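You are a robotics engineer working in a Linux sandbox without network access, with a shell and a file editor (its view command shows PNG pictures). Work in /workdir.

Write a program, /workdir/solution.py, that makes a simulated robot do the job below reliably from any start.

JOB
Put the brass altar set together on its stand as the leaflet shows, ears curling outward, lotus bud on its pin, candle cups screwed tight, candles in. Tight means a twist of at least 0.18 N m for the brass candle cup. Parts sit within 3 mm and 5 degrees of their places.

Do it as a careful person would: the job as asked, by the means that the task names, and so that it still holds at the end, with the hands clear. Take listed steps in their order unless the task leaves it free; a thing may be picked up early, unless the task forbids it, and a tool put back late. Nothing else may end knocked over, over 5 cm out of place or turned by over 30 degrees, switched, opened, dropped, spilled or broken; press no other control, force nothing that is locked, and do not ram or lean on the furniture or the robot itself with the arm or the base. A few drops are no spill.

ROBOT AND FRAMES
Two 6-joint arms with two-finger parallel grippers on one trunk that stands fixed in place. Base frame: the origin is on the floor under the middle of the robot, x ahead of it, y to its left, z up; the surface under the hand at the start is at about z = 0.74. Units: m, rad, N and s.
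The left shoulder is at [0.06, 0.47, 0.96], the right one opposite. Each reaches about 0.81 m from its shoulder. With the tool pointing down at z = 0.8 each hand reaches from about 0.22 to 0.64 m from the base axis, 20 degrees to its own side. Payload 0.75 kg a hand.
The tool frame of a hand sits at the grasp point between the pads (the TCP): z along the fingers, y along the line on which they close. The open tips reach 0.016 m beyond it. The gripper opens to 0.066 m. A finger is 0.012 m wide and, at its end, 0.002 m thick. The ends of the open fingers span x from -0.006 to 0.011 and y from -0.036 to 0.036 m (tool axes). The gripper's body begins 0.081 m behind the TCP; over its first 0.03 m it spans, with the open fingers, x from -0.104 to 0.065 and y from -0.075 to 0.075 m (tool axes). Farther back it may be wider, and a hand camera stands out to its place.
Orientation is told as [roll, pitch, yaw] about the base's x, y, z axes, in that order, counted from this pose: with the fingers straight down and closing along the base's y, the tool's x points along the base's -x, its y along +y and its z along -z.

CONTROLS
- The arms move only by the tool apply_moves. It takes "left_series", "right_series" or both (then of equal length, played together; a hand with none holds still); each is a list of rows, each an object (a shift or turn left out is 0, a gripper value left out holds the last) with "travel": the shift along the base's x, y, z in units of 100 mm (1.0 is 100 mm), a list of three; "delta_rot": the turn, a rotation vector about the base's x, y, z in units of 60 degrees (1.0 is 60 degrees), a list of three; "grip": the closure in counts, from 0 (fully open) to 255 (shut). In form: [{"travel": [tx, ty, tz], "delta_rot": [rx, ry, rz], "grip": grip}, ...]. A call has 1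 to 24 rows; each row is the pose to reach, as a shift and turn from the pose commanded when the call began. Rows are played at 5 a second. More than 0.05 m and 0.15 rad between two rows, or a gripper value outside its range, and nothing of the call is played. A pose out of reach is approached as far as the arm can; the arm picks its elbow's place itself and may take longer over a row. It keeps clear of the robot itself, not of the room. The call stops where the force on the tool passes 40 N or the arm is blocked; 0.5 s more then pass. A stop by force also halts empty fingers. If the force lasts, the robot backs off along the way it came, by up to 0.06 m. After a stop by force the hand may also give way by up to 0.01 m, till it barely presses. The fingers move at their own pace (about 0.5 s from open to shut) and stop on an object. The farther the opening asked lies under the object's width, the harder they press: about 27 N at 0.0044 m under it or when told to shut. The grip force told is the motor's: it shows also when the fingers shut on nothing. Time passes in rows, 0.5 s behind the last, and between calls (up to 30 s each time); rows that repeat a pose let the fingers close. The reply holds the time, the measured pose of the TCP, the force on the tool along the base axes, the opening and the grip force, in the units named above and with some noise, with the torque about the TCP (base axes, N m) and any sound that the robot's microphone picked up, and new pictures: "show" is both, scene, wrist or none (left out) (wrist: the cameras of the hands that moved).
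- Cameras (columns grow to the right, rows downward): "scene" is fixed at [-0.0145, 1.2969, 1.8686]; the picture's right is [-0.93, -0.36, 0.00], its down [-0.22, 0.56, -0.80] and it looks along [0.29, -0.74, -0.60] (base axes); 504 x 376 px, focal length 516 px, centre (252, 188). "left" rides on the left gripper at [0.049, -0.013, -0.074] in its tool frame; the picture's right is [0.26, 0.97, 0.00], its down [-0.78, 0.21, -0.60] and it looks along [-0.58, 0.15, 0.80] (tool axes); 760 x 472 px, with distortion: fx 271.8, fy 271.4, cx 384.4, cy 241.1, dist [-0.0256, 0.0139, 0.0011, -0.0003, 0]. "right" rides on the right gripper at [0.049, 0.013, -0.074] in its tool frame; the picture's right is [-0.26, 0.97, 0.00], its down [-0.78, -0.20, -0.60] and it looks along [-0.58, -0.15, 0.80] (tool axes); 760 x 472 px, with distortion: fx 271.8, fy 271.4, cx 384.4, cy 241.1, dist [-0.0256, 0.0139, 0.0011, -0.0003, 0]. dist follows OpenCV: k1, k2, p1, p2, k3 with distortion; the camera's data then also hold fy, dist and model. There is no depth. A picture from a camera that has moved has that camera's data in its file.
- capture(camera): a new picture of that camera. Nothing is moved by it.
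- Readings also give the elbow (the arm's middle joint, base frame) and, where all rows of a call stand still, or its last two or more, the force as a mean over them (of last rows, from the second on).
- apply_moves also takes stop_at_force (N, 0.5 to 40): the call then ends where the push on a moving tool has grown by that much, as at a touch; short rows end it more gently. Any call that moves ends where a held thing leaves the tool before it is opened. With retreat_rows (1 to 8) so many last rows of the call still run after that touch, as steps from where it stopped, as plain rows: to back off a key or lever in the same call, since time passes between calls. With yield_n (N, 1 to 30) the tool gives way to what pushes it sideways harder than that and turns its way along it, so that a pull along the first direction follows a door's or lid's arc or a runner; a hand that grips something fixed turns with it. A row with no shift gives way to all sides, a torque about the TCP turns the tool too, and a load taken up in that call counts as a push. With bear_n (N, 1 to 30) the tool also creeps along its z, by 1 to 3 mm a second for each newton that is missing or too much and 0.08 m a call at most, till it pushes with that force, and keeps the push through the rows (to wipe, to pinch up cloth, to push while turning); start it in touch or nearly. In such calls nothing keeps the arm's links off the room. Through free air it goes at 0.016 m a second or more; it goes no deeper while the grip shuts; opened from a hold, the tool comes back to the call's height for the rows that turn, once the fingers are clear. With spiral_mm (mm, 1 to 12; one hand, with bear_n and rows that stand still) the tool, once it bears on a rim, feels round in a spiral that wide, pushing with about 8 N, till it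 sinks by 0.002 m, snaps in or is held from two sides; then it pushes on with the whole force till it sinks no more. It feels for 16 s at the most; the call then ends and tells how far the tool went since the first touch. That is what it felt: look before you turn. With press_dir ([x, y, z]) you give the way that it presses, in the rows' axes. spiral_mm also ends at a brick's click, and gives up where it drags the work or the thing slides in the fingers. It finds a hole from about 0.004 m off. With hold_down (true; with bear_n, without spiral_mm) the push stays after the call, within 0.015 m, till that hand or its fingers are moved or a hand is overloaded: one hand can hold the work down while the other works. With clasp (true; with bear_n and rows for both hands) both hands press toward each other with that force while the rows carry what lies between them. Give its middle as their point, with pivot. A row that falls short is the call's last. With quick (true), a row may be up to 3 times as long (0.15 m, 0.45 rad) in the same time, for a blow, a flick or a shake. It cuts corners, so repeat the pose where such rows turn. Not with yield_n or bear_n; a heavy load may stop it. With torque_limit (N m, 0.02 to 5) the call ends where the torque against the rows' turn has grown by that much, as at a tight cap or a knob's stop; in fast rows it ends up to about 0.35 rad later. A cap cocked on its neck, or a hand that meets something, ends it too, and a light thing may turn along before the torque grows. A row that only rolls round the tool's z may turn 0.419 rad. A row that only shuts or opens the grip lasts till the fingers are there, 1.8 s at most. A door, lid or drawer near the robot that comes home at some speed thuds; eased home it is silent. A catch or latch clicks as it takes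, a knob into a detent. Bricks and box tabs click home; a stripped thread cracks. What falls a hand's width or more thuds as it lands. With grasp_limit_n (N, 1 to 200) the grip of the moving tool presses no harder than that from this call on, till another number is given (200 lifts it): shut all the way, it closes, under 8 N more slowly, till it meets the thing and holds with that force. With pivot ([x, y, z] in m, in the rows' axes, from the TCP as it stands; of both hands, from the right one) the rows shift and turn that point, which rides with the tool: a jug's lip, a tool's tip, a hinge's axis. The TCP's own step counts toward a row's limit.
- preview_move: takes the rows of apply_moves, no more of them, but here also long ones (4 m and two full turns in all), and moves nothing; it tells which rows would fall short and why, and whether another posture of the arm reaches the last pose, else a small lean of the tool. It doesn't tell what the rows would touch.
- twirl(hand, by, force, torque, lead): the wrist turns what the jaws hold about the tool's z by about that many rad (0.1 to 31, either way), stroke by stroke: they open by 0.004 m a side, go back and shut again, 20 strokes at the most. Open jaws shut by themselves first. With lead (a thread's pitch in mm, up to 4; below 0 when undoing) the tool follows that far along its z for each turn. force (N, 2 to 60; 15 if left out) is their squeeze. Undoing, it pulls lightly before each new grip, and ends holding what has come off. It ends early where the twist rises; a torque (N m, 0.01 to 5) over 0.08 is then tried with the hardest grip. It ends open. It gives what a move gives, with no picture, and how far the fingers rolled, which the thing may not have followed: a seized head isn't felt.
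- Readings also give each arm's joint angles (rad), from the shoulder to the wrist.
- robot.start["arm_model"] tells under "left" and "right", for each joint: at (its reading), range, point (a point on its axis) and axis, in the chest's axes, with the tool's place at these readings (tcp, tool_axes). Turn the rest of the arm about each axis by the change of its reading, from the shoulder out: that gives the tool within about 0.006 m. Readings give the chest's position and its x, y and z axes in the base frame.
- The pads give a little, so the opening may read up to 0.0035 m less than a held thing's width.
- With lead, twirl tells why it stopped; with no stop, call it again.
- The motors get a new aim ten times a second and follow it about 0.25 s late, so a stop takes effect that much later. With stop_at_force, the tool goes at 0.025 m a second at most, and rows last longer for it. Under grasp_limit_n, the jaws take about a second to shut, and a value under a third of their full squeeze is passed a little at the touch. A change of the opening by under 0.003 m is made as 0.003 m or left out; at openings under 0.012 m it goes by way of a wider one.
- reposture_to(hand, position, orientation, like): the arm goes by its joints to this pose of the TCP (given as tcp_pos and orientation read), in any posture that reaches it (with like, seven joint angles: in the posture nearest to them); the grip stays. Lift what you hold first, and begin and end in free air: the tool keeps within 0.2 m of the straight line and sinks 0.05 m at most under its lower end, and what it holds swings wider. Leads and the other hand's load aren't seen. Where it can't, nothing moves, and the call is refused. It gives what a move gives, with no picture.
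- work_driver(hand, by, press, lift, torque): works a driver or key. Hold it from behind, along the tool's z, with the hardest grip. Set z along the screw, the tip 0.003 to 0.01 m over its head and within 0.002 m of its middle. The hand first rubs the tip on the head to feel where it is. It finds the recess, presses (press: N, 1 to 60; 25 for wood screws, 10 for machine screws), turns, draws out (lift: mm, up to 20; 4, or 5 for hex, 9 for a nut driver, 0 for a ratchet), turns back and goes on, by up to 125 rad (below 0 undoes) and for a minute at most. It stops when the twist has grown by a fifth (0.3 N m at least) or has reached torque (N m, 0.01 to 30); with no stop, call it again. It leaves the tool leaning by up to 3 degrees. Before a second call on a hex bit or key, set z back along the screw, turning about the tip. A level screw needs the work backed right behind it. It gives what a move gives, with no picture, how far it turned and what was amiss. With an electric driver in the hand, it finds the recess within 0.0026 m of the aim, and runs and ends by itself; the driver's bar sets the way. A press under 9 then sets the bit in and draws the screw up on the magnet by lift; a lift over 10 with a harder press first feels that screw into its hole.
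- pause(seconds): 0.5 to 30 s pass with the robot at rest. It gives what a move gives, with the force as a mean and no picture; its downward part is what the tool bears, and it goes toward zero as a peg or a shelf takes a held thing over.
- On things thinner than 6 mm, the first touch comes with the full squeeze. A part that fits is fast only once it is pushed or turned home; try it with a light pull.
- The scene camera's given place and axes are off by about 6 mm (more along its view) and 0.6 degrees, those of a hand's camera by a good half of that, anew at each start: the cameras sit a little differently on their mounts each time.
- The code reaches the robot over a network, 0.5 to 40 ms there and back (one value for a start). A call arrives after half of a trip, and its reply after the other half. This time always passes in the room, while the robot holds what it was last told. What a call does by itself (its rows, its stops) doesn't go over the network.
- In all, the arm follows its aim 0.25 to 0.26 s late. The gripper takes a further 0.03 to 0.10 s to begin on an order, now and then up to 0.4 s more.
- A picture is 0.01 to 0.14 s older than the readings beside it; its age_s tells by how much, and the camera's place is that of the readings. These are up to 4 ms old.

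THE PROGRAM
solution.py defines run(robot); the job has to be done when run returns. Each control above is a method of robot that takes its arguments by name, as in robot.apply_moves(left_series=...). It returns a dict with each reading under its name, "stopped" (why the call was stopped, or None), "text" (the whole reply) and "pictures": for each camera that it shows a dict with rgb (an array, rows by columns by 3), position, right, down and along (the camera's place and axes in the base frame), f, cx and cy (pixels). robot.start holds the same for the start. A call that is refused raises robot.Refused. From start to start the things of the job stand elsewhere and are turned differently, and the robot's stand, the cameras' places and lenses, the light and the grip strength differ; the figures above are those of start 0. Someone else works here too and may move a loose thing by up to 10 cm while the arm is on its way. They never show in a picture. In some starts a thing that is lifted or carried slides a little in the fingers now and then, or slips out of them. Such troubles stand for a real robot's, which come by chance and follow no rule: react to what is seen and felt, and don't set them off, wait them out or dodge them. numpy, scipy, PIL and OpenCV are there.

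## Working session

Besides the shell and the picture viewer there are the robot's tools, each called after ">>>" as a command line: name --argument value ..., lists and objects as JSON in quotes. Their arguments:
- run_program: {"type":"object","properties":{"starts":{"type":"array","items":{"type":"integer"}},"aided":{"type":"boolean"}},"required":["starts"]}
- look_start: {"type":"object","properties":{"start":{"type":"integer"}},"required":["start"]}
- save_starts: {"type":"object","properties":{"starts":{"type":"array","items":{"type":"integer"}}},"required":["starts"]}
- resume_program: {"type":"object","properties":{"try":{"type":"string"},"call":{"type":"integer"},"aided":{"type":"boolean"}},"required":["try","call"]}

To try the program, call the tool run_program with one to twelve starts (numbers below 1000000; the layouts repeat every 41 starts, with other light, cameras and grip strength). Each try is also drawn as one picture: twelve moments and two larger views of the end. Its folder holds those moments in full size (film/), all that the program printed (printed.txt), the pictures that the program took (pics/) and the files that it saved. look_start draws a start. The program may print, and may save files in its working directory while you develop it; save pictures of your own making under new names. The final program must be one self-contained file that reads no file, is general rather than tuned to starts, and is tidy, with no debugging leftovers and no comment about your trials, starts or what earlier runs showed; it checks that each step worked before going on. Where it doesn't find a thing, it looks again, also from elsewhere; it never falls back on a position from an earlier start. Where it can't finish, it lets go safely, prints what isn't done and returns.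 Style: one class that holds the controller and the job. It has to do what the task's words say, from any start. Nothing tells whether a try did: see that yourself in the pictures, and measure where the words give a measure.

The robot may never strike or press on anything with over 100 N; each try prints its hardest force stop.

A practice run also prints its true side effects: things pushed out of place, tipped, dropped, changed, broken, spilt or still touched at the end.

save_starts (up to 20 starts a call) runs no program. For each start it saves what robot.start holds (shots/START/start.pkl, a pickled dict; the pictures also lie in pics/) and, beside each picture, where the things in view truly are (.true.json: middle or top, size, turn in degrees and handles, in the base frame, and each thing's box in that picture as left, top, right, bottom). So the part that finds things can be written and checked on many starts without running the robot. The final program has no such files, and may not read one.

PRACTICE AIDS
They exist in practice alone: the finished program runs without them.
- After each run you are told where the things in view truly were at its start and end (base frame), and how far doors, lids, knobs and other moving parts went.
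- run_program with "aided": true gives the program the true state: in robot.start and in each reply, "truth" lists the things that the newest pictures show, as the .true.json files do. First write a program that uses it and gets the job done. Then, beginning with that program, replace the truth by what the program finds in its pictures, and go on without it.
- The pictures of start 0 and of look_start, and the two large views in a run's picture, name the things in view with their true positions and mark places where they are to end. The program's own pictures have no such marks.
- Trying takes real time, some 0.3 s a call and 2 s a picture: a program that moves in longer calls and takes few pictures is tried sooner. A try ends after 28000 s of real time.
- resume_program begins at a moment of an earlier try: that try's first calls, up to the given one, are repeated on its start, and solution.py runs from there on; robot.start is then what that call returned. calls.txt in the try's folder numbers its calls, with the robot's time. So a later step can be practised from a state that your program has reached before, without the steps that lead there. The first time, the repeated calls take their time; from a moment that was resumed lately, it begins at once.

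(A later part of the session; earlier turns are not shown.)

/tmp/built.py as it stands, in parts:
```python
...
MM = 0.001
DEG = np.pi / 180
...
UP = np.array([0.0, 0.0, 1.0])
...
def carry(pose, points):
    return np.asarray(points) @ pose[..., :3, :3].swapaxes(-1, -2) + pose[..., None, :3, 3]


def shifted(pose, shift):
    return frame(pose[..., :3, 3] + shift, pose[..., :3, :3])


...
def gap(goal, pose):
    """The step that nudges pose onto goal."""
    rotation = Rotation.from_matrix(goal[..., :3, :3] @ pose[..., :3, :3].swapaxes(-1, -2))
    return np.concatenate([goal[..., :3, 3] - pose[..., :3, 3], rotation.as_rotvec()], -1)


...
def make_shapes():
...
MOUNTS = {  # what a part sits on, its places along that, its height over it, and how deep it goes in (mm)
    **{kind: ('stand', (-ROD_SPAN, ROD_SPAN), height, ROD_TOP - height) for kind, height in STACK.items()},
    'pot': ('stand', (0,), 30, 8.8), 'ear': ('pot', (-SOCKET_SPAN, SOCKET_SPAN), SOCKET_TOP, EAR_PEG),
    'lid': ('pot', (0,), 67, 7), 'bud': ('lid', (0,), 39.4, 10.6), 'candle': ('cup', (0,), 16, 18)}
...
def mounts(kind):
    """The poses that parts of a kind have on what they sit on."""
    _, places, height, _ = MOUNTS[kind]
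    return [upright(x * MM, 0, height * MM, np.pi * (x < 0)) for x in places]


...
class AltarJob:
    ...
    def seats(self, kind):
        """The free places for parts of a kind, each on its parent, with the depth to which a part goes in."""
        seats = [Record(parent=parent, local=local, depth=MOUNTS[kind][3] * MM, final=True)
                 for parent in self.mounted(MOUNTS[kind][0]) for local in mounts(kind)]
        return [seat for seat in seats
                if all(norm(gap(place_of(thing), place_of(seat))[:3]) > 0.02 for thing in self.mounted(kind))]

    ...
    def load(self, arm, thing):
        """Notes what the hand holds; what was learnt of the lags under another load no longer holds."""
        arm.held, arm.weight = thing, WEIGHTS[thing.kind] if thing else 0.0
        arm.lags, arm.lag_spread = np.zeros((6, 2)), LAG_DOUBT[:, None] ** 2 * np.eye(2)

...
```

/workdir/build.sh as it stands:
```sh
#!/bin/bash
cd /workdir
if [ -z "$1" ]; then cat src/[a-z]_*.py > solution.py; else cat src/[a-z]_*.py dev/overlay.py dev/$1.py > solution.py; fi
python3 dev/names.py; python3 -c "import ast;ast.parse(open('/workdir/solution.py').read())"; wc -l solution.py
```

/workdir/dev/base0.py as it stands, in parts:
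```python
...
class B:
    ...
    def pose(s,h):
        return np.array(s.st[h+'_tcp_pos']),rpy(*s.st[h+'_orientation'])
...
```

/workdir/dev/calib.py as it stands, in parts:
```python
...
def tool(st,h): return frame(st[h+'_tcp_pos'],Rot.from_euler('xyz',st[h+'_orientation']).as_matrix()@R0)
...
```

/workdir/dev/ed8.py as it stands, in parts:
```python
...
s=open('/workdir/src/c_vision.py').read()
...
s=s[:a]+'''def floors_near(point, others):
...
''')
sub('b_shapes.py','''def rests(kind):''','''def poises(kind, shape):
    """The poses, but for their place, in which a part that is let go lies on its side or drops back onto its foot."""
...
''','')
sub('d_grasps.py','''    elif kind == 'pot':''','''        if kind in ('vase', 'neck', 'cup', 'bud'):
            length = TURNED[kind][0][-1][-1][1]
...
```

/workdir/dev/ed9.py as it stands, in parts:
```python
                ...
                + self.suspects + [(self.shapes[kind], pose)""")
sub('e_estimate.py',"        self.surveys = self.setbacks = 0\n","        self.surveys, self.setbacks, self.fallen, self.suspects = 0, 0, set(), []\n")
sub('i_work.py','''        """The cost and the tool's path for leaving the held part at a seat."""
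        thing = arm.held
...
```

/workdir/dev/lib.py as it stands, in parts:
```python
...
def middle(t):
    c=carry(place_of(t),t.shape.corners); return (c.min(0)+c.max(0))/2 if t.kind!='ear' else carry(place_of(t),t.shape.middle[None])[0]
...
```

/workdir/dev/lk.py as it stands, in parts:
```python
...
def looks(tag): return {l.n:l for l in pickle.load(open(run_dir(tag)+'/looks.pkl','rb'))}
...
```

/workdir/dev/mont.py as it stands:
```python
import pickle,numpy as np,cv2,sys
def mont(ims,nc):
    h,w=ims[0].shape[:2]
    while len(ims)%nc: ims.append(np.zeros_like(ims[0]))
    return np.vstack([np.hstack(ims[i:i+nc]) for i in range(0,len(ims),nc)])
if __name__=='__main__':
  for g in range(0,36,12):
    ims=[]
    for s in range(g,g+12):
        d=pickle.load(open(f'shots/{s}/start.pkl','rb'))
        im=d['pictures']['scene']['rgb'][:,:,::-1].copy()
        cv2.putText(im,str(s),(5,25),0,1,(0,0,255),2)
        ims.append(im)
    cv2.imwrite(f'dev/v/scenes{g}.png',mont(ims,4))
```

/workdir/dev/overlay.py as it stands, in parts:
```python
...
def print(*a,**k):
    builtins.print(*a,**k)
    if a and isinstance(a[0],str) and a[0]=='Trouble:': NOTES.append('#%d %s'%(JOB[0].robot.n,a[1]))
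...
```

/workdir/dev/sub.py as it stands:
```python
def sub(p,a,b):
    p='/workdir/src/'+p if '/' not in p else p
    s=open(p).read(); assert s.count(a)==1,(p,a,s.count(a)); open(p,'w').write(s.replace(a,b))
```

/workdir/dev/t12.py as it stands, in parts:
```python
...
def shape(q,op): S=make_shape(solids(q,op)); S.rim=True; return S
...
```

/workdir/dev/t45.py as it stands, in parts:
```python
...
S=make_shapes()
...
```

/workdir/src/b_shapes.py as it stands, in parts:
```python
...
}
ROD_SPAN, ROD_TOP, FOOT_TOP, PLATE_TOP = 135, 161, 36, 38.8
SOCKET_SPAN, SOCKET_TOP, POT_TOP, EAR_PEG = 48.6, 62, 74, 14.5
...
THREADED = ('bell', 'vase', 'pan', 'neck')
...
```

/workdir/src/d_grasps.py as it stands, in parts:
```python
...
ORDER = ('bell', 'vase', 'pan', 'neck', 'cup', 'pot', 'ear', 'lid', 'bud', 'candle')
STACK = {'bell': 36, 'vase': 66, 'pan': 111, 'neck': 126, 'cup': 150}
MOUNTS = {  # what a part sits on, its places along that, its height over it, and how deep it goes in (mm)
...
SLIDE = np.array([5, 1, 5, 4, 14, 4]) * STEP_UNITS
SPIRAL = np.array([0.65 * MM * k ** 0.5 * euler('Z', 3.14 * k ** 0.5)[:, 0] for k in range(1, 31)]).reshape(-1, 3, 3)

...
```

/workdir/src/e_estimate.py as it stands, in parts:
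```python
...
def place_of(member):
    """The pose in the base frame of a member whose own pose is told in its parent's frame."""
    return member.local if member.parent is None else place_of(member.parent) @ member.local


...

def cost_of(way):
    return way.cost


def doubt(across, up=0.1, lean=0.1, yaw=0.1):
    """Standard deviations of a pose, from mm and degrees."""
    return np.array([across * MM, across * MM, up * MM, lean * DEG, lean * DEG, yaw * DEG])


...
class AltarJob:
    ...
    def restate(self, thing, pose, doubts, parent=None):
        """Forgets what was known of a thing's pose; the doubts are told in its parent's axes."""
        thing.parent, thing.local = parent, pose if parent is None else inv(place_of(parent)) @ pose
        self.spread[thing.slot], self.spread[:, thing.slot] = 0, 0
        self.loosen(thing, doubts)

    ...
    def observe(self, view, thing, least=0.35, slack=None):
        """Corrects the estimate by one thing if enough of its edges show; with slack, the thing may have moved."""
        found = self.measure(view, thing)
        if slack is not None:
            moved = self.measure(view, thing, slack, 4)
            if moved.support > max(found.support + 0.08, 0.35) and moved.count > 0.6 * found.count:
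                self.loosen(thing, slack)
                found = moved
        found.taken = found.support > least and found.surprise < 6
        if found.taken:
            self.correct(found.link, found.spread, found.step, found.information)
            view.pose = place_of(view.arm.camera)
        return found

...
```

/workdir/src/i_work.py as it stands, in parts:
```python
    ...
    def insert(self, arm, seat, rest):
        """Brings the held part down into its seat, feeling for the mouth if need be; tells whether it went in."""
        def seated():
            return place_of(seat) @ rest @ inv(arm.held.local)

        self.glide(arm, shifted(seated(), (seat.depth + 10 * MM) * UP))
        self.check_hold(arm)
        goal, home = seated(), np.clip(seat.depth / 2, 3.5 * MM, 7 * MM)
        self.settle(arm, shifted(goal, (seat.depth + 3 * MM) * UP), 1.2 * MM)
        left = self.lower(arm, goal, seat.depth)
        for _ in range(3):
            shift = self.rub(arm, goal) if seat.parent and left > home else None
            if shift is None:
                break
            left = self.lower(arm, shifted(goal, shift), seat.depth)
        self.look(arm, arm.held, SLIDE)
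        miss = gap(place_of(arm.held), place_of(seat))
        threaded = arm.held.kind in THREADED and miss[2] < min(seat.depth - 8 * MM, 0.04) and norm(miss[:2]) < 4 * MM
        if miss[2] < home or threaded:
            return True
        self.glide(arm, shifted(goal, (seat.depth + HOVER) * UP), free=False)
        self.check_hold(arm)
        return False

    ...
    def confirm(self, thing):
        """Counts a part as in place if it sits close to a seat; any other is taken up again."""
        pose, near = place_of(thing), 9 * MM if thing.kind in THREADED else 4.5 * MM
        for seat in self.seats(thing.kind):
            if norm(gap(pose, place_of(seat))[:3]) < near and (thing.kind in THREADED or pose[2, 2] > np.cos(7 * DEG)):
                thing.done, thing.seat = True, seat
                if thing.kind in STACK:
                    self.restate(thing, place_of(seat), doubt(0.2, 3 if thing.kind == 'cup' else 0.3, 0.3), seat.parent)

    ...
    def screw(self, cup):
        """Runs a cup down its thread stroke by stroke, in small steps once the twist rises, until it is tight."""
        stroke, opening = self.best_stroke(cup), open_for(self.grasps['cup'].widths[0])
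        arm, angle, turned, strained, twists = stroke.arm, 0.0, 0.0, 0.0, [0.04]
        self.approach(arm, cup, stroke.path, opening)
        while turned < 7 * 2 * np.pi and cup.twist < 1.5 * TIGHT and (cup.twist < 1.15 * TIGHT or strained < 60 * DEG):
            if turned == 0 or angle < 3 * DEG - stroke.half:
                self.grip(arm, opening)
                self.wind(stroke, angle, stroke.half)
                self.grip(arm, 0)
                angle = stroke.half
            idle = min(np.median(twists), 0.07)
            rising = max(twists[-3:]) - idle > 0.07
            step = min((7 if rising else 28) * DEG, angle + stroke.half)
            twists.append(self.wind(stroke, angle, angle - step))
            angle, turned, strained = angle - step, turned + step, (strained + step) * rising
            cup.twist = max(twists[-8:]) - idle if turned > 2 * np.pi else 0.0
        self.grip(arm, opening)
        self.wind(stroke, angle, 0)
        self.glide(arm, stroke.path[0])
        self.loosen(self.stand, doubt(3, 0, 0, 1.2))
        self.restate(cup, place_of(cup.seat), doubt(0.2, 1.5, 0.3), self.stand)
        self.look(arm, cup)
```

```bash
cd /workdir/dev && python - <<'EOF'
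from sub import sub
sub('d_grasps.py',"'neck': 126, 'cup': 150}","'neck': 126, 'cup': 154}")
sub('b_shapes.py',"ROD_SPAN, ROD_TOP, FOOT_TOP, PLATE_TOP = 135, 161, 36, 38.8","ROD_SPAN, ROD_TOP, FOOT_TOP, PLATE_TOP, THREAD = 135, 161, 36, 38.8, 4")
sub('i_work.py',"self.restate(cup, place_of(cup.seat), doubt(0.2, 1.5, 0.3), self.stand)","self.restate(cup, shifted(place_of(cup.seat), -THREAD * MM * UP), doubt(0.2, 1.5, 0.3), self.stand)")
sub('i_work.py','''        pose, near = place_of(thing), 9 * MM if thing.kind in THREADED else 4.5 * MM
        for seat in self.seats(thing.kind):
            if norm(gap(pose, place_of(seat))[:3]) < near and (thing.kind in THREADED or pose[2, 2] > np.cos(7 * DEG)):
''','''        pose = place_of(thing)
        level = norm(pose[:2, 2]) * thing.shape.radius < 3 * MM and pose[2, 2] > 0
        for seat in self.seats(thing.kind):
            miss = gap(pose, place_of(seat))
            if norm(miss[:3]) < 9 * MM and (thing.kind in THREADED or (level and miss[2] < home_for(seat))):
''')
sub('i_work.py',"goal, home = seated(), np.clip(seat.depth / 2, 3.5 * MM, 7 * MM)","goal, home = seated(), home_for(seat)")
sub('e_estimate.py','''def cost_of(way):''','''def home_for(seat):
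    """The height over a seat under which a part counts as gone in."""
    return np.clip(seat.depth / 2, 3.5 * MM, 7 * MM)


def cost_of(way):''')
sub('e_estimate.py','''            if moved.support > max(found.support + 0.08, 0.35) and moved.count > 0.6 * found.count:''','''            margin = 0.08 if found.surprise < 4.5 else -0.04
            if moved.support > max(found.support + margin, 0.35) and moved.count > 0.6 * found.count:''')
EOF
grep -n "confirm\|STACK" ../src/*.py | cut -c1-170; cat tr.py | head -20; grep -n "PICK ear" ../runs/041_start61/printed.txt ../runs/041_start64/printed.txt ../runs/040_start124/printed.txt
```

```text
../src/d_grasps.py:6:STACK = {'bell': 36, 'vase': 66, 'pan': 111, 'neck': 126, 'cup': 154}
../src/d_grasps.py:8:    **{kind: ('stand', (-ROD_SPAN, ROD_SPAN), height, ROD_TOP - height) for kind, height in STACK.items()},
../src/f_find.py:119:            self.confirm(thing)
../src/i_work.py:199:    def confirm(self, thing):
../src/i_work.py:207:                if thing.kind in STACK:
../src/j_job.py:14:            self.confirm(move.thing)
"""tr.py TAG name: true trace of things"""
import pickle,sys,numpy as np
L=pickle.load(open('/workdir/runs/%s/log.pkl'%sys.argv[1],'rb')); seen=[]
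lo,hi=(int(sys.argv[3]),int(sys.argv[4])) if sys.argv[3:] else (0,1e9)
for n,kw,o in L:
    for t in o.get('truth',[]):
        if sys.argv[2] in t['name'] and lo<=o['n']<=hi:
            k=(np.array(t['centre']),t.get('tilt',0))
            if all(np.linalg.norm(k[0]-s[0])>.004 or abs(k[1]-s[1])>6 for s in seen): seen.append(k); print('#%d t%.0f'%(o['n'],o['t']),n,t['centre'],'tilt',t.get('tilt'),'yaw',t.get('yaw'))
../runs/041_start61/printed.txt:1044:PICK ear right at [ 295.7 -274.4] cost 2.3 tilt 15 head 101 -> seat [532.1  -7.7]
../runs/041_start61/printed.txt:1147:PICK ear right at [ 368.1 -420.9] cost 7.2 tilt 16 head 91 -> relay [ 368.2 -420.6]
../runs/041_start61/printed.txt:1189:PICK ear right at [ 368.7 -420.5] cost 2.7 tilt 61 head -168 -> seat [ 524.9 -103.4]
../runs/041_start64/printed.txt:954:PICK ear right at [ 322.2 -241.6] cost 1.5 tilt 15 head -47 -> seat [475.7 -90.5]
../runs/041_start64/printed.txt:1048:PICK ear right at [ 249.5 -510.5] cost 2.7 tilt 14 head -113 -> seat [ 475.  -186.7]
../runs/040_start124/printed.txt:932:PICK ear right at [ 251.1 -402.5] cost 2.8 tilt 1 head 146 -> seat [473.6 -96.4]
../runs/040_start124/printed.txt:975:PICK ear right at [ 287.  -162.9] cost 5.2 tilt 0 head -140 -> relay [270.  60.]
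../runs/040_start124/printed.txt:1008:PICK ear left at [272.3  63.5] cost 1.2 tilt 14 head 107 -> seat [475.8   1.1]
```

```bash
cd /workdir/dev && python - <<'EOF'
from sub import sub
sub('i_work.py',"miss[2] < home_for(seat)))","miss[2] < 4 * MM))")
sub('i_work.py',"goal, home = seated(), home_for(seat)","goal, home = seated(), np.clip(seat.depth / 2, 3.5 * MM, 7 * MM)")
sub('e_estimate.py','''def home_for(seat):
    """The height over a seat under which a part counts as gone in."""
    return np.clip(seat.depth / 2, 3.5 * MM, 7 * MM)


''','')
EOF
sed -n 962,1046p ../runs/041_start64/printed.txt | sed -e 's/ lags .*//' -e 's/  */ /g' -e 's/\[ /[/g' -e 's/ \]/]/g' | grep -v swing | cut -c1-200 | awk 'NR<24 || /look/'; cat > ear.py <<'EOF'
import pickle,sys,numpy as np
from lib import *
tag=sys.argv[1]; L={o['n']:o for n,kw,o in pickle.load(open('/workdir/runs/%s/log.pkl'%tag,'rb'))}; K=pickle.load(open('/workdir/runs/%s/looks.pkl'%tag,'rb')); S=make_shapes()
for k in K:
    if k.target>=0 and k.things[k.target][0]=='ear' and int(sys.argv[2])<=k.n<=int(sys.argv[3]):
        E=k.things[k.target][1]; P=[p for n,p in k.things if n=='pot'][0]; c=carry(E,S['ear'].middle[None])[0]
        T=L[k.n]['truth']; e=min([t for t in T if 'ear' in t['name']],key=lambda t:norm(t['centre']-c)); p=[t for t in T if 'pot' in t['name']]
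        if not p or norm(c-P[:3,3])>.16: continue
        p=p[0]; yaw=lambda T:np.degrees(np.arctan2(T[1,0],T[0,0]))
        print(k.n,'est rel',(c-carry(P,S['pot'].middle[None])[0])*1e3,'true rel',(np.array(e['centre'])-p['centre'])*1e3,'yaw est %.1f true %.0f'%((yaw(E)-yaw(P)+90)%180-90,(e['yaw']-p['yaw']+90)%180-90),'lean',np.degrees(E[:2,2]),e['tilt'],'tip',(carry(inv(P)@E,[[0,0,-.0145]])[0])*1e3)
EOF
python ear.py 041_start64 1000 1120; python ear.py 041_start61 1100 1245;  python ear.py 040_start124 1040 1101
```

```text
 glide #981 z 26.2 err [0.5 0.4 0.5 0.3 -0.2 -0.1] F [0.2 0.1 1.2]
 glide #982 z 19.0 err [-1. -0.7 -0.2 -0.1 0.2 0.1] F [0.1 0.2 0.9]
 grip #983 open 9.7 force 33.3
 glide #984 z 33.6 err [-0. 0.3 -0. 0.1 0.1 0.2] F [1.4 0.7 -2.9]
 glide #985 z 49.1 err [0. 1. -0.8 0.2 0.2 0.1] F [0.5 0.9 -4.1]
 look #986 ear sup 0.67 n110 sur 1.3 step [-0.3 -0.2 2.3 -1.3 -1.3 0.] | stand 0.69 2.2 | at [321.2 -241.5 41.6] lean 91.5 true [309. -234.] z[30. 46.] tilt 90 yaw -159.0 
 !! refused it found no way there; nothing moved
 look #993 ear sup 0.70 n111 sur 0.6 step [-0.4 0.1 -0. -0.1 0.3 0.2] | stand 0.00 0.0 | at [475.9 -90.9 125.] lean 0.7 true [483. -80.] z[110. 169.] tilt 1 yaw 90.0 
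 glide #994 z 138.5 err [1.2 -0.2 -0.4 -0.1 0. -0.1] F [-1.8 -3.1 1.5]
 look #995 ear sup 0.67 n112 sur 0.5 step [-0.2 0.1 -0.1 -0.1 -0.4 0.1] | stand 0.00 0.0 | at [476.3 -89.8 116.7] lean 0.3 true [484. -79.] z[101. 161.] tilt 2 yaw 90.0 
 glide #996 z 131.7 err [0.4 0.5 0.4 0.1 -0. -0.1] F [-0.9 -2.9 1.3]
 glide #997 z 129.1 err [-0.3 -0.1 0.4 0.2 -0.1 0.1] F [-0.1 0.5 0.5]
 glide #998 z 126.1 err [0. 0.1 2.5 0.2 -0.5 -0.2] F [-2.6 -2.9 3.6]
 glide #999 z 123.1 err [0.3 0.9 5.3 0.2 -0.7 0.1] F [-3. -3.4 6.7]
 glide #1000 z 120.1 err [0.4 1.2 8.3 0.1 -0.8 0.2] F [-3. -3.3 7.3]
 look #1011 ear sup 0.66 n103 sur 0.6 step [-0.1 0. 0. -0.3 0.1 -0.1] | stand 0.00 0.0 | at [475.8 -89.2 106.8] lean 0.6 true [482. -78.] z[91. 151.] tilt 2 yaw 90.0 
 glide #1012 z 148.7 err [0.4 1.6 -1.6 0.3 0.1 0.3] F [0.6 0.2 -4.1]
 look #1013 ear sup 0.69 n111 sur 0.4 step [0. 0. -0. -0.1 0.2 0.1] | stand 0.00 0.0 | at [476. -88.5 125.1] lean 0.8 true [483. -78.] z[110. 169.] tilt 1 yaw 90.0 
 look #1015 ear sup 0.69 n111 sur 0.2 step [0. -0. 0. -0.1 -0.2 0.] | stand 0.00 0.0 | at [476.4 -90.5 127.2] lean 0.1 true [484. -80.] z[112. 172.] tilt 2 yaw 89.0 
 glide #1016 z 138.8 err [0.8 -0.5 0.3 -0.1 -0.2 -0.3] F [-1.3 -3.4 1.2]
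 look #1017 ear sup 0.69 n111 sur 0.5 step [-0.3 0. -0.1 -0.1 0.1 -0.1] | stand 0.00 0.0 | at [476.4 -90.3 117.3] lean 0.4 true [484. -80.] z[102. 162.] tilt 2 yaw 89.0 
 glide #1018 z 131.8 err [-0.1 0.5 0.7 0.4 -0.1 0.1] F [0. 0.7 0.5]
 glide #1019 z 129.5 err [-0.3 -0.2 0.2 -0.2 -0. 0.] F [-1.5 -2.5 0.9]
 look #1034 ear sup 0.66 n103 sur 0.5 step [0.1 -0.1 -0. -0.2 0.1 0.1] | stand 0.00 0.0 | at [476.9 -87.5 106.5] lean 0.5 true [483. -77.] z[91. 151.] tilt 2 yaw 90.0 bad pan:0.35
 look #1036 ear sup 0.68 n109 sur 0.4 step [0.1 -0.1 0.1 -0. 0.1 -0.1] | stand 0.00 0.0 | at [475.8 -89.7 128.2] lean 0.7 true [483. -79.] z[113. 173.] tilt 1 yaw 89.0 
 look #1038 ear sup 0.67 n111 sur 0.3 step [0.1 -0. -0. 0.1 0.2 -0.2] | stand 0.00 0.0 | at [476.1 -89.2 127.7] lean 0.3 true [483. -79.] z[112. 172.] tilt 1 yaw 89.0 
 look #1040 ear sup 0.68 n111 sur 0.1 step [0.1 -0. -0. 0. 0. 0.] | stand 0.00 0.0 | at [475.4 -89.7 116.4] lean 0.3 true [481. -79.] z[101. 161.] tilt 1 yaw 94.0 
 look #1058 ear sup 0.66 n111 sur 0.5 step [-0.1 0. -0.1 -0.1 0.4 -0.1] | stand 0.00 0.0 | at [477.3 -89.2 107.1] lean 0.2 true [483. -78.] z[92. 151.] tilt 1 yaw 94.0 
 look #1060 ear sup 0.69 n109 sur 0.6 step [-0.1 -0. 0.1 -0.1 0.9 -0.3] | stand 0.00 0.0 | at [477. -88.9 128.3] lean 1.6 true [483. -78.] z[113. 173.] tilt 1 yaw 93.0 
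 look #1062 ear sup 0.70 n110 sur 0.2 step [0.1 -0. -0. -0.1 -0. -0.1] | stand 0.00 0.0 | at [475.6 -86.7 127.6] lean 0.1 true [483. -76.] z[112. 172.] tilt 1 yaw 89.0 
 look #1064 ear sup 0.67 n111 sur 0.2 step [0.1 -0. 0. -0.1 -0.2 0.1] | stand 0.00 0.0 | at [476.4 -90.2 117.7] lean 0.4 true [484. -80.] z[102. 162.] tilt 1 yaw 85.0 
 look #1080 ear sup 0.67 n110 sur 0.5 step [-0.2 -0. -0.1 0. 0.3 -0.2] | stand 0.00 0.0 | at [476.6 -89.4 107.3] lean 0.4 true [484. -79.] z[92. 151.] tilt 1 yaw 86.0 
 look #1082 ear sup 0.71 n110 sur 0.1 step [0. 0. 0. -0. 0.1 -0.] | stand 0.00 0.0 | at [475.3 -89.7 125.8] lean 0.8 true [483. -79.] z[110. 170.] tilt 1 yaw 85.0 
 look #1084 ear sup 0.66 n110 sur 0.3 step [-0.2 0. -0.1 0.1 0.4 -0.2] | stand 0.00 0.0 | at [475.3 -88.9 127.6] lean 0.7 true [483. -78.] z[112. 172.] tilt 1 yaw 89.0 
 look #1086 ear sup 0.70 n111 sur 0.2 step [-0.1 0. -0. -0.1 -0. 0.] | stand 0.00 0.0 | at [476.5 -89.6 117.7] lean 0.5 true [484. -79.] z[102. 162.] tilt 1 yaw 90.0 
 look #1108 ear sup 0.73 n56 sur 0.3 step [-0.4 -0.4 -0.2 -0.4 2.9 -1.3] | stand 0.00 0.0 | at [472.9 -86.8 90.9] lean 2.6 true [481. -75.] z[75. 135.] tilt 2 yaw 90.0 bad pot:0.34
 look #1113 ear sup 0.70 n102 sur 2.0 step [-0.5 -2.9 0.8 1.2 0.1 -0.4] | stand 0.00 0.0 | at [472.3 -89.6 91.7] lean 2.3 true [480. -78.] z[76. 136.] tilt 3 yaw 90.0 
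1011 est rel [ 0.03 62.03 53.9 ] true rel [ 2. 62. 54.] yaw est 0.9 true 1 lean [-0.55 -0.21] 2 tip [49.37 -0.14 62.14]
1013 est rel [ 0.67 62.72 72.04] true rel [ 3. 62. 72.] yaw est 0.6 true 1 lean [0.79 0.01] 1 tip [49.9   0.18 80.33]
1015 est rel [ 0.99 60.64 74.1 ] true rel [ 4. 60. 75.] yaw est -0.1 true 0 lean [0.08 0.  ] 2 tip [47.78 -0.35 82.43]
1017 est rel [ 1.01 60.95 64.03] true rel [ 4. 60. 65.] yaw est -0.4 true 0 lean [0.07 0.38] 2 tip [47.93 -0.29 72.45]
1034 est rel [ 1.22 63.63 53.3 ] true rel [ 3. 62. 54.] yaw est 1.1 true 1 lean [-0.41  0.23] 2 tip [50.71 -1.09 61.76]
1036 est rel [ 0.61 61.49 74.95] true rel [ 3. 61. 76.] yaw est 0.1 true 0 lean [0.67 0.28] 1 tip [48.39  0.36 83.43]
1038 est rel [ 0.88 61.86 74.37] true rel [ 3. 61. 75.] yaw est -0.1 true 0 lean [0.28 0.21] 1 tip [48.8  -0.04 82.85]
1040 est rel [-0.78 61.32 63.1 ] true rel [ 1. 61. 64.] yaw est 4.1 true 5 lean [0.27 0.13] 1 tip [48.37  0.66 71.57]
1058 est rel [ 0.89 61.79 53.83] true rel [ 3. 62. 54.] yaw est 4.5 true 5 lean [-0.21 -0.01] 1 tip [48.99 -1.36 62.28]
1060 est rel [ 1.21 62.21 74.92] true rel [ 3. 62. 76.] yaw est 3.9 true 4 lean [1.54 0.26] 1 tip [49.11 -0.57 83.44]
1062 est rel [ 0.22 64.37 74.27] true rel [ 3. 64. 75.] yaw est 0.0 true 0 lean [0.04 0.14] 1 tip [51.3   0.57 82.78]
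1064 est rel [ 1.92 60.9  64.29] true rel [ 4. 60. 65.] yaw est -4.1 true -4 lean [-0.13  0.37] 1 tip [47.84 -0.36 72.83]
1080 est rel [ 2.08 61.69 53.88] true rel [ 4. 61. 54.] yaw est -3.7 true -3 lean [-0.31  0.32] 1 tip [48.71 -0.72 62.4 ]
1082 est rel [ 1.17 61.3  72.3 ] true rel [ 3. 61. 73.] yaw est -4.3 true -4 lean [0.69 0.46] 1 tip [48.13  0.91 80.87]
1084 est rel [ 0.18 62.16 74.1 ] true rel [ 3. 62. 75.] yaw est -0.2 true 0 lean [0.62 0.37] 1 tip [48.99  1.   82.64]
1086 est rel [ 1.15 61.51 64.2 ] true rel [ 4. 61. 65.] yaw est 0.0 true 1 lean [-0.03  0.5 ] 1 tip [48.34 -0.39 72.78]
1108 est rel [-1.72 64.56 37.2 ] true rel [ 1. 63. 36.] yaw est -0.5 true 0 lean [2.19 1.42] 2 tip [51.06  3.61 46.01]
1113 est rel [-2.2  61.56 38.35] true rel [ 0. 62. 39.] yaw est -0.8 true 0 lean [2.21 0.71] 3 tip [48.42  4.14 46.91]
1115 est rel [ 4.45 59.96 73.12] true rel [ 7. 59. 73.] yaw est -0.3 true 0 lean [-1.34  0.72] 3 tip [46.93 -1.95 81.59]
1117 est rel [ 3.72 60.86 62.44] true rel [ 6. 60. 63.] yaw est -0.3 true 0 lean [-0.08 -0.24] 1 tip [48.33 -0.5  70.63]
1135 est rel [ 2.78 61.31 54.04] true rel [ 5. 60. 54.] yaw est 0.8 true 1 lean [-0.52  0.37] 1 tip [48.43  0.01 62.39]
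1137 est rel [ 3.05 62.05 72.52] true rel [ 6. 61. 73.] yaw est 0.4 true 0 lean [0.38 0.4 ] 1 tip [49.1   0.46 80.89]
1139 est rel [ 3.35 61.86 74.38] true rel [ 6. 61. 75.] yaw est 0.1 true 0 lean [0.28 0.18] 1 tip [49.04  0.23 82.7 ]
1141 est rel [ 3.26 61.22 64.81] true rel [ 6. 60. 65.] yaw est 0.1 true 0 lean [0.41 0.33] 1 tip [48.34  0.34 73.16]
1158 est rel [ 2.26 60.87 53.9 ] true rel [ 5. 60. 54.] yaw est 0.5 true 1 lean [-0.69  0.17] 2 tip [48.06  0.74 62.23]
1160 est rel [ 2.72 61.49 73.35] true rel [ 6. 61. 74.] yaw est 0.2 true 1 lean [0.04 0.14] 1 tip [48.65  0.89 81.67]
1162 est rel [ 3.26 62.1  74.56] true rel [ 6. 62. 75.] yaw est 0.1 true 0 lean [ 0.21 -0.01] 1 tip [49.35  0.57 82.85]
1164 est rel [ 2.08 60.86 60.83] true rel [ 5. 60. 61.] yaw est 3.9 true 4 lean [0.56 0.34] 1 tip [47.93  0.97 69.18]
1183 est rel [ 2.95 60.88 54.02] true rel [ 5. 61. 54.] yaw est 4.9 true 5 lean [-0.49 -0.17] 1 tip [48.31 -0.59 62.29]
1185 est rel [ 3.28 60.99 73.76] true rel [ 6. 61. 74.] yaw est 4.1 true 4 lean [ 0.68 -0.03] 0 tip [48.25  0.   82.06]
1187 est rel [ 5.44 60.38 73.49] true rel [ 8. 60. 74.] yaw est -0.2 true 0 lean [ 0.48 -0.22] 1 tip [47.85 -1.28 81.76]
1189 est rel [ 4.43 61.15 62.83] true rel [ 7. 61. 63.] yaw est -4.0 true -4 lean [0.53 0.23] 1 tip [48.4   0.61 71.19]
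1206 est rel [ 3.87 61.04 53.93] true rel [ 7. 59. 54.] yaw est -3.6 true -3 lean [-0.91 -0.08] 1 tip [48.48  0.38 62.18]
1208 est rel [ 4.93 61.51 74.31] true rel [ 8. 60. 75.] yaw est -3.8 true -4 lean [0.38 0.3 ] 1 tip [48.74  0.22 82.67]
1210 est rel [ 3.47 61.78 74.37] true rel [ 7. 61. 75.] yaw est 0.2 true 0 lean [ 0.25 -0.06] 1 tip [49.08  0.8  82.64]
1212 est rel [ 3.89 61.28 63.83] true rel [ 7. 60. 64.] yaw est 0.1 true 0 lean [0.16 0.22] 1 tip [48.5   0.28 72.15]
1235 est rel [ 1.49 63.04 37.76] true rel [ 5. 62. 38.] yaw est 0.5 true 0 lean [-0.37  0.47] 2 tip [50.05  2.29 46.17]
1240 est rel [ 1.24 61.51 38.31] true rel [ 4. 62. 39.] yaw est 0.1 true 0 lean [0.23 0.92] 3 tip [48.26  2.91 46.81]
1059 est rel [ 1.82 60.78 73.33] true rel [ 2. 61. 74.] yaw est -0.5 true 0 lean [-0.33  0.47] 2 tip [-47.77   0.18  81.7 ]
1061 est rel [ 1.07 60.92 62.8 ] true rel [ 1. 61. 63.] yaw est 0.3 true 1 lean [0.22 0.57] 2 tip [-47.82  -0.74  71.25]
1078 est rel [ 3.99 56.25 54.44] true rel [ 5. 57. 55.] yaw est -0.3 true -1 lean [0.08 0.07] 1 tip [-43.51   2.22  62.78]
1080 est rel [ 2.27 61.14 70.43] true rel [ 3. 61. 71.] yaw est -0.4 true 0 lean [0.78 0.11] 1 tip [-48.24   0.01  78.82]
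1082 est rel [ 2.5  61.64 73.63] true rel [ 3. 62. 74.] yaw est -0.0 true 0 lean [-0.21  0.16] 2 tip [-48.72   0.79  82.02]
1084 est rel [ 2.64 61.91 65.15] true rel [ 2. 62. 65.] yaw est 0.1 true 0 lean [-0.02  0.25] 1 tip [-48.99   0.84  73.56]
1096 est rel [ 6.57 61.06 39.66] true rel [ 4. 61. 40.] yaw est -0.8 true -1 lean [ 5.14 -1.58] 5 tip [-49.22   2.01  47.81]
1101 est rel [ 3.47 62.44 39.07] true rel [ 1. 62. 39.] yaw est 2.1 true 0 lean [0.59 1.2 ] 3 tip [-49.17   1.85  47.71]
```

```bash
cd /workdir/dev && cat > ear2.py <<'EOF'
from lib import *
S=make_shapes(); kind=sys.argv[1]; par=MOUNTS[kind][0]
for d in sorted(sum([glob.glob('/workdir/runs/%s*'%a) for a in sys.argv[2:]],[])):
    if not os.path.exists(d+'/looks.pkl'): continue
    K=pickle.load(open(d+'/looks.pkl','rb'))
    for k,k2 in zip(K,K[1:]):
        if k.target>=0 and k.things[k.target][0]==kind and k2.target==k.target and k2.opening>k.opening+.005:
            E=k.things[k.target][1]; seats=[p@m for n,p in k.things if n==par for m in mounts(kind)]; s=min(seats,key=lambda s:norm(s[:3,3]-E[:3,3]))
            if norm(s[:3,3]-E[:3,3])>.007: continue
            p=[[0,0,-.007*(kind=='ear')]]; e=(carry(E,p)-carry(s,p))[0]; v=E[:3,3]-k.pose[:3,3]; el=np.degrees(np.arcsin(-v[2]/norm(v))); v[2]=0; v/=norm(v)
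            print(os.path.basename(d),'#%d'%k.n,k.side[0],'open %.0f tilt %.0f view elev %.0f'%(k.opening*1e3,np.degrees(np.arccos(-k.tool[2,2])),el),'along %.1f side %.1f up %.1f'%(e@v*1e3,e@np.cross(UP,v)*1e3,e[2]*1e3),'in seat',(e@s[:3,:3]*1e3).round(1)[:2])
EOF
python ear2.py ear 037 038 040 041; cat lk.py | head -12
```

```text
037_start84 #765 r open 10 tilt 78 view elev -5 along -3.1 side 1.1 up -1.0 in seat [1.2 3.1]
037_start88 #791 l open 9 tilt 67 view elev 47 along 1.3 side -0.1 up 0.5 in seat [-0.9 -0.9]
037_start88 #886 r open 10 tilt 52 view elev 57 along 0.9 side -0.7 up 4.3 in seat [-0.4  1.1]
037_start95 #854 r open 10 tilt 78 view elev -5 along -1.7 side 3.2 up -1.1 in seat [3.3 1.5]
037_start95 #892 r open 15 tilt 0 view elev 69 along -1.9 side -0.1 up 1.4 in seat [-1.8  0.4]
038_start131 #1043 r open 10 tilt 54 view elev 22 along 1.2 side 0.5 up 0.2 in seat [-0.6  1.1]
038_start131 #1119 l open 10 tilt 78 view elev -0 along 1.5 side -0.0 up 0.6 in seat [ 0.2 -1.5]
038_start86 #915 l open 10 tilt 78 view elev -1 along 2.7 side -0.3 up 0.2 in seat [ 0.2 -2.7]
038_start86 #967 r open 10 tilt 60 view elev 18 along -3.3 side 1.5 up -0.8 in seat [-1.7 -3.2]
038_start91 #755 r open 15 tilt 16 view elev 79 along -0.5 side 0.1 up -0.0 in seat [-0.3  0.3]
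038_start91 #940 l open 9 tilt 79 view elev 2 along 0.1 side -0.3 up 0.2 in seat [-0.3 -0.1]
040_start124 #995 r open 15 tilt 1 view elev 65 along -1.0 side 0.6 up -0.0 in seat [-0.9  0.8]
040_start124 #1096 l open 9 tilt 78 view elev 1 along 2.7 side -0.2 up 0.3 in seat [ 0.4 -2.7]
041_start57 #1386 l open 9 tilt 80 view elev -1 along -0.6 side -0.2 up -0.2 in seat [-0.3  0.5]
041_start57 #1466 r open 9 tilt 52 view elev 56 along 2.5 side -0.5 up 1.4 in seat [-1.8  1.8]
041_start58 #846 l open 9 tilt 92 view elev -14 along -2.0 side -0.5 up 1.1 in seat [-1.   1.8]
041_start58 #944 r open 9 tilt 64 view elev 47 along -0.1 side -0.0 up 0.9 in seat [ 0.1 -0.1]
041_start59 #897 l open 10 tilt 77 view elev -5 along -1.0 side -0.7 up 0.2 in seat [-0.8  0.9]
041_start59 #939 r open 10 tilt 53 view elev 24 along 1.4 side 0.5 up -0.2 in seat [-0.6  1.4]
041_start60 #939 l open 10 tilt 78 view elev -2 along 1.8 side 0.0 up 0.3 in seat [ 0.4 -1.8]
041_start60 #1025 r open 9 tilt 52 view elev 56 along 2.2 side -0.8 up -0.0 in seat [-1.4  1.9]
041_start61 #1235 r open 10 tilt 79 view elev -8 along -2.5 side 1.3 up -1.3 in seat [1.5 2.4]
041_start61 #1354 r open 9 tilt 64 view elev 47 along 1.0 side -0.3 up 0.6 in seat [-0.5  0.9]
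041_start62 #910 r open 9 tilt 76 view elev 50 along -0.2 side 3.3 up -0.3 in seat [ 3.2 -0.7]
041_start62 #953 r open 15 tilt 1 view elev 64 along -0.7 side -0.2 up -0.1 in seat [-0.7 -0. ]
041_start64 #1108 r open 10 tilt 81 view elev -10 along -3.5 side 2.4 up -1.5 in seat [2.6 3.4]
041_start64 #1150 r open 15 tilt 17 view elev 52 along -0.9 side 1.1 up 0.3 in seat [-0.6  1.3]
041_start65 #936 l open 10 tilt 77 view elev 3 along 0.6 side 0.2 up -0.1 in seat [ 0.3 -0.6]
041_start65 #1052 r open 9 tilt 64 view elev 47 along 0.6 side 0.0 up 0.3 in seat [-0.4  0.4]
"""lk.py TAG [k=zoom] [r=half size px] [c=cols] [raw] n1 n2 ...: crops of looks with the model drawn"""
from lib import *
def looks(tag): return {l.n:l for l in pickle.load(open(run_dir(tag)+'/looks.pkl','rb'))}
def view_of(L,l):
    o=with_rgb([o for n,kw,o in L if o['n']==l.n][0]); v=make_view(o['pictures'][l.side]); v.pose=l.pose; return v
if __name__=='__main__':
    tag=sys.argv[1]; opt=dict(k=3,r=70,c=3); opt.update({a.split('=')[0]:float(a.split('=')[1]) for a in sys.argv[2:] if '=' in a}); ns=[int(a) for a in sys.argv[2:] if a.isdigit()]
    L=load_log(tag); K=looks(tag); S=make_shapes(); ims=[]
    for n in ns:
        l=K[n]; v=view_of(L,l); kind,T=l.things[l.target]; u,w=project(v,carry(T,S[kind].middle[None])+opt.get('dz',0)*MM*UP)[0]; r=opt['r']
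        roi=(u-r,w-r,u+r,w+r) if r else None
        if 'raw' in sys.argv or 'both' in sys.argv: ims.append(label(draw(v,[],opt['k'],roi,flip=False),n))
```

```bash
cd /workdir/dev && python lk.py 041_start64 k=1.25 r=0 c=1 1086 1108 && echo ok
```

```text
ok
```

View /workdir/dev/v/a.png

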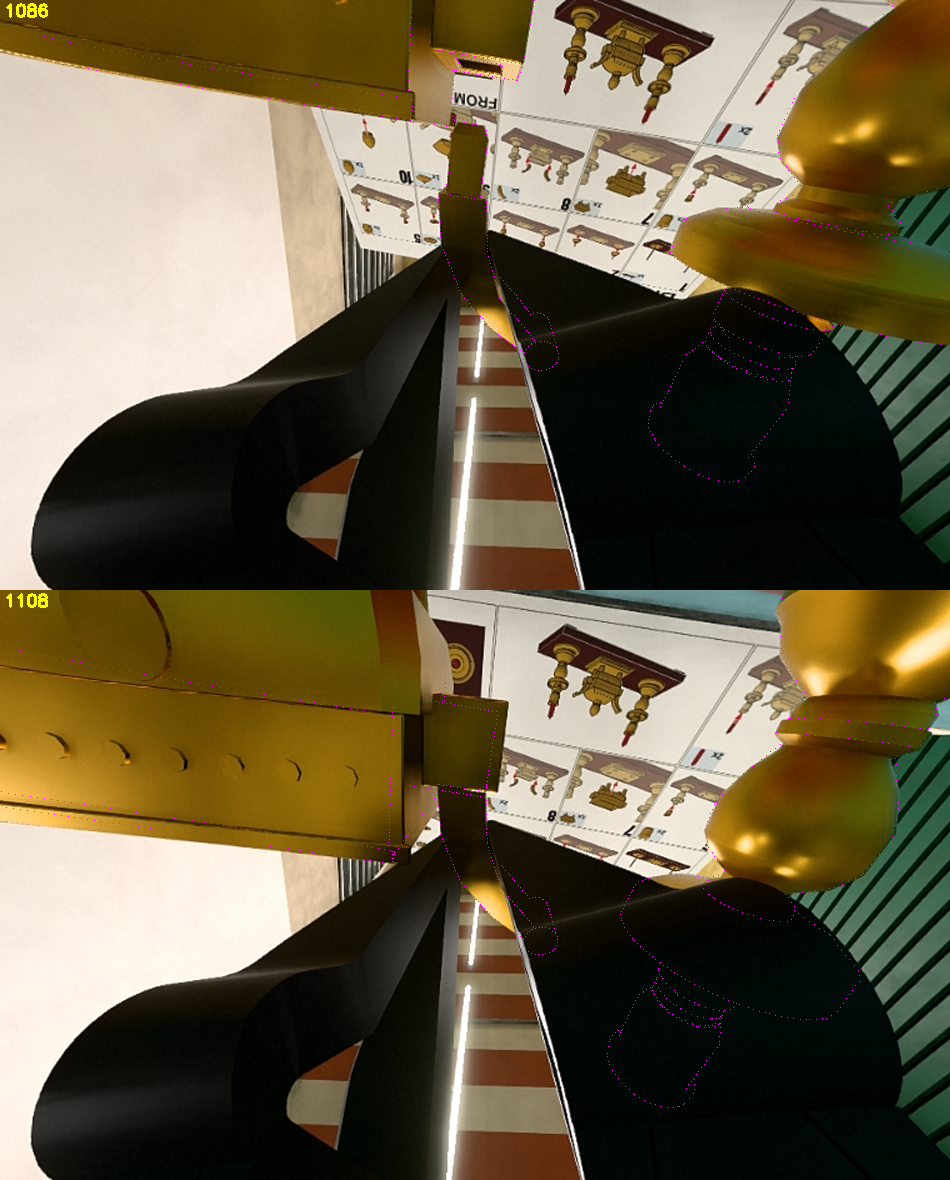

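```bash
cd /workdir/dev && python - <<'EOF'
from sub import sub
sub('d_grasps.py',"for k in range(1, 31)]","for k in range(1, 67)]")
EOF
cd .. && ./build.sh e18 && cat src/f_find.py
```

```text
unused globals []
self undefined set() unused set()
2047 solution.py

    # ------------------------------------------------------------ finding things

    def revisit(self, view):
        self.locate(view.arm, view.q)
        view.pose = place_of(view.arm.camera)

    def spot_stand(self, view):
        """The best pose for the stand's board in one view, by foreground on it and table round it, and its score."""
        x, y, yaw = lattice((0.24, 0.02), (0.36, 0.02), (90 * DEG, 10 * DEG)).T
        poses = upright(x + 0.52, y, TABLE, yaw + np.pi / 2)
        inside = np.c_[lattice((168, 42), (48, 48)), np.full(27, 24)] * MM
        around = np.linspace(oblong(208, 88, 12), np.roll(oblong(208, 88, 12), 1, 0), 8, endpoint=False) * MM
        signed = (view.foreground - 0.5) * view.free
        score = (sample(signed, project(view, carry(poses, inside))).mean(1)
                 - sample(signed, project(view, carry(poses, around.reshape(-1, 3)))).mean(1))
        return score.max(), poses[score.argmax()]

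    def find_stand(self, views):
        """Finds the stand and, from how it shows in all views, the errors of both arms."""
        spots = []
        for view in views:
            self.revisit(view)
            self.mask_fingers(view)
            spots.append(self.spot_stand(view))
        order = np.argsort([-score for score, _ in spots])
        self.restate(self.stand, spots[order[0]][1], doubt(30, yaw=6))
        for i in order:
            self.revisit(views[i])
            self.observe(views[i], self.stand)

    def explain(self, views, things):
        """Takes the things' silhouettes out of what is still to be explained in the views."""
        for view, thing in itertools.product(views, things):
            view.unexplained = view.unexplained * (1 - cv2.dilate(silhouette(view, thing.shape.solids, place_of(thing)), None))

    def candidates(self, views, kind, rests, count):
        """The likeliest poses of a kind of part among its ways to rest on the table, each with its score."""
        shape, maps, peaks, found = self.shapes[kind], {}, [], []
        for rest in rests:
            corners = carry(rest, shape.corners)
            level = round(corners[(norm(corners[:, :2], axis=1) + 0.02 * corners[:, 2]).argmax(), 2], 2)
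            if level not in maps:
                maps[level] = occupancy(views, level)
            answer = cv2.filter2D(maps[level], -1, footprint(shape, rest[:3, :3]))
            top = (answer == cv2.dilate(answer, np.ones((13, 13)))) & (answer > 0.12)
            peaks += [(value, shifted(rest, point)) for value, point in zip(answer[top], GROUND[top])]
        for _, pose in sorted(peaks, key=lambda peak: -peak[0])[:count]:
            near, others = clearest(views, pose[:3, 3]), self.scenery()
            for size in (2.5, 1):
                x, y, yaw = lattice(*[(3 * size * MM, size * MM)] * 2, (3.2 * size * DEG * (len(rests) > 1), 1.6 * size * DEG)).T
                poses = nudged(pose, np.c_[x, y, np.zeros((len(x), 3)), yaw])
                scores = match(near, shape, poses, others)[0]
                pose = poses[scores.argmax()]
            bonus = 0.3 * (bore_shows(near, shape, pose) - 0.5) if kind in THREADED and pose[2, 2] > 0.9 else 0
            found.append(Record(kind=kind, pose=pose, score=scores.max() + bonus))
        return found

    def pick_out(self, kinds, found):
        """Shares the candidates' places out among the wanted kinds; None for one that doesn't show."""
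        places = []
        for entry in sorted(found, key=score_of, reverse=True):
            middle = carry(entry.pose, self.shapes[entry.kind].middle[None])[0, :2]
            place = next((place for place in places if norm(place['middle'] - middle) < 0.022), None)
            if place is None:
                places.append({'middle': middle, entry.kind: entry})
            else:
                place.setdefault(entry.kind, entry)
        scores = np.array([[place[kind].score if kind in place else 0 for place in places] + [0.4] * len(kinds)
                           for kind in kinds])
        return [places[j][kinds[i]] if j < len(places) else None for i, j in zip(*linear_sum_assignment(-scores))]

    def stock_holder(self, views, holder):
        """Turns the holder's model so that what stands in it fits, and adds those candles and ears."""
        near = clearest(views, holder.local[:3, 3], 9)

        def score(kind, pose):
            x, y = lattice(*[(3 * MM, MM)] * 2).T
            return match(near, self.shapes[kind], shifted(pose, np.c_[x, y, 0 * x]), self.scenery(), (edginess,))[0].max()

        def stock(base):
            places = [[('candle', base @ upright(x * MM, 0, CANDLE_SEAT * MM))] for x in CANDLE_HOLES]
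            places += [[('ear', base @ upright(x * MM, 0, HOLDER_TOP * MM, yaw)) for yaw in (0, np.pi)] for x in SLOTS]
            found = [max((Record(kind=kind, pose=pose, score=score(kind, pose)) for kind, pose in ways),
                         key=score_of) for ways in places]
            return base, [entry for entry in found if entry.score > 0.4]

        holder.local, found = max(stock(holder.local), stock(holder.local @ upright(0, 0, 0, np.pi)),
                                  key=lambda way: sum(entry.score for entry in way[1]))
        for entry in found:
            self.restate(self.enrol_thing(entry.kind, entry.pose, doubt(1)), entry.pose, doubt(0.7, 0.3, 1.5, 2), holder)

    def unfound(self, kinds):
        known = [thing.kind for thing in self.things]
        return [kind for kind in kinds for _ in range(count_of(kind) - known.count(kind))]

    def find_parts(self, views, without):
        """Finds missing things that stand on the table as they were laid out, the largest first."""
        for view in views:
            self.revisit(view)
            view.unexplained = view.free
        self.explain(views, self.things)
        for group in ('holder',), ('pot', 'lid'), ('bud', 'cup', *THREADED), ('ear',):
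            kinds, known = self.unfound(kind for kind in group if kind not in without), len(self.things)
            found = [entry for kind in dict.fromkeys(kinds) for entry in self.candidates(views, kind, rests(kind), 14)]
            for entry in filter(None, self.pick_out(kinds, found) if kinds else []):
                thing = self.enrol_thing(entry.kind, entry.pose, doubt(3, yaw=3))
                if entry.kind == 'holder':
                    self.stock_holder(views, thing)
            self.explain(views, self.things[known:])

    def find_seated(self, views):
        """Counts as in place what shows in a seat, also a missing part that has slid there by itself."""
        for kind in dict.fromkeys(self.unfound(ORDER)):
            for seat in self.seats(kind):
                self.restate(self.enrol_thing(kind, frame(), doubt(1)), place_of(seat), doubt(0.5, 1, 1, 1), seat.parent)
        self.refine(views)
        for thing in self.loose():
            self.confirm(thing)

    def set_off(self, view):
        """Makes the board, the holder and the leaflet count as background, and explains all else that is known."""
        grounds = [(thing.shape.solids[:1], place_of(thing)) for thing in self.things if thing.kind not in ORDER]
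        for solids, pose in [(shape.solids, pose) for shape, pose in self.fixtures] + grounds:
            ground = cv2.dilate(silhouette(view, solids, pose), None) * view.free > 0
            if ground.any():
                view.foreground[ground] = warmer(view.warmth[ground], np.median(view.warmth[ground]))
        view.unexplained = view.free * (1 - silhouette(view, self.stand.shape.solids[1:], place_of(self.stand)))
        self.explain([view], [thing for thing in self.things if thing.kind in ORDER])
        return view

    def stray_at(self, views, middle):
        """The missing part, and its pose, that best explains what shows near a point."""
        near, others, found = clearest(views, middle, 6), self.scenery(), [Record(score=0.0)]
        for kind in dict.fromkeys(self.unfound(ORDER)):
            shape, spins = self.shapes[kind], np.arange(0, 1 if kind in TURNED else 360 if kind == 'ear' else 180, 45) * DEG
            for entry in tumbled_poses(near, shape, spins, middle, others):
                if clearances(carry(entry.pose, shape.middle[None]), np.zeros(1), others).min() > 2 * MM:
                    score = fitted_support(near, shape, entry.pose, others) + min(entry.score, 0.5) + entry.score / 5
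                    found.append(Record(kind=kind, middle=middle, pose=entry.pose, score=score))
        return max(found, key=score_of)

    def find_strays(self, views):
        """Looks for the parts that are still missing in any pose, first in the views and then from close by."""
        for view in views:
            self.revisit(view)
            self.set_off(view)
        self.read(self.reply)
        size = min(0.6 * self.shapes[kind].radius for kind in self.unfound(ORDER))
        middles = [middle for middle in blobs(np.array([occupancy(views, level) for level in LEVELS]), size)
                   if norm((self.table - middle)[:, :2], axis=1).min() < 0.05
                   and clearances(middle[None], np.zeros(1), self.fixtures).min() > 0]
        guesses = [self.stray_at(views, middle) for middle in middles[:len(self.unfound(ORDER)) + 5]]
        guesses = sorted((guess for guess in guesses if guess.score > 0.8), key=score_of, reverse=True)
        self.suspects = [(self.shapes[guess.kind], guess.pose) for guess in guesses]
        for guess, suspect in zip(guesses, self.suspects):
            close = [self.set_off(view) for view in self.inspect(*suspect)] if self.unfound(ORDER) else []
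            entry = self.stray_at(views + close, guess.middle)
            if entry.score > 0.95:
                thing = self.enrol_thing(entry.kind, entry.pose, doubt(2, 1.5, 5, 5))
                for view in close:
                    self.revisit(view)
                    self.observe(view, thing)
                self.read(self.reply)

    def refine(self, views):
        """Corrects the estimate by all views, and forgets the things that do not show where they are thought to be."""
        self.things.sort(key=lambda thing: -thing.shape.radius)
        evidence = np.array([20.0 * thing.done - 1 for thing in self.things])
        for view in views:
            self.revisit(view)
            for i, thing in enumerate(self.things):
                found = self.observe(view, thing)
                evidence[i] += (found.support - (0.22 if thing.done else 0.38)) * found.count
        self.forget(*itertools.compress(self.things, evidence < 0))

    def forget(self, *lost):
        self.things = [thing for thing in self.things if thing is self.stand or (thing not in lost and thing.parent not in lost)]

    def lose(self, thing):
        """Forgets a part that may have come to lie in any pose."""
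        self.fallen.add(thing.kind)
        self.forget(thing)

    def map_table(self, views):
        """Notes the table's top, and the leaflet behind the stand as an obstacle."""
        filled = occupancy(views, TABLE)
        labels, stats = cv2.connectedComponentsWithStats((filled < 0.04).astype(np.uint8))[1:3]
        rim = ConvexHull(GROUND[labels == 1 + stats[1:, cv2.CC_STAT_AREA].argmax()][:, :2]).equations
        spots = GROUND[::4, ::4].reshape(-1, 3)
        self.table = spots[(spots[:, :2] @ rim[:, :2].T + rim[:, 2]).max(1) < -0.045]
        x, y, yaw = lattice((0.09, 0.006), (0.2, 0.007), (16 * DEG, 2 * DEG)).T
        poses = upright(x + self.stand.local[0, 3] + 0.2, y + self.stand.local[1, 3], TABLE, yaw)

        def covered(inset):
            corners = oblong(25, LEAFLET_SPAN - inset, 0, 25 + inset)[[1, 0, 3, 2]] * MM
            points = carry(poses, np.linspace(corners[:-1], corners[1:], 16).reshape(-1, 3))
            return sample(np.minimum(filled, 0.12), (points - GROUND[0, 0])[..., 1::-1] / GRID) @ np.tile([1, 3, 1], 16)

        leaflet = make_shape([block([(50, LEAFLET_SPAN + 6, z + dz) for dz in (0, 25)], 44 + z / 4) for z in range(0, 300, 25)])
        self.fixtures.append((leaflet, poses[(covered(5) - covered(-5)).argmax()]))
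```

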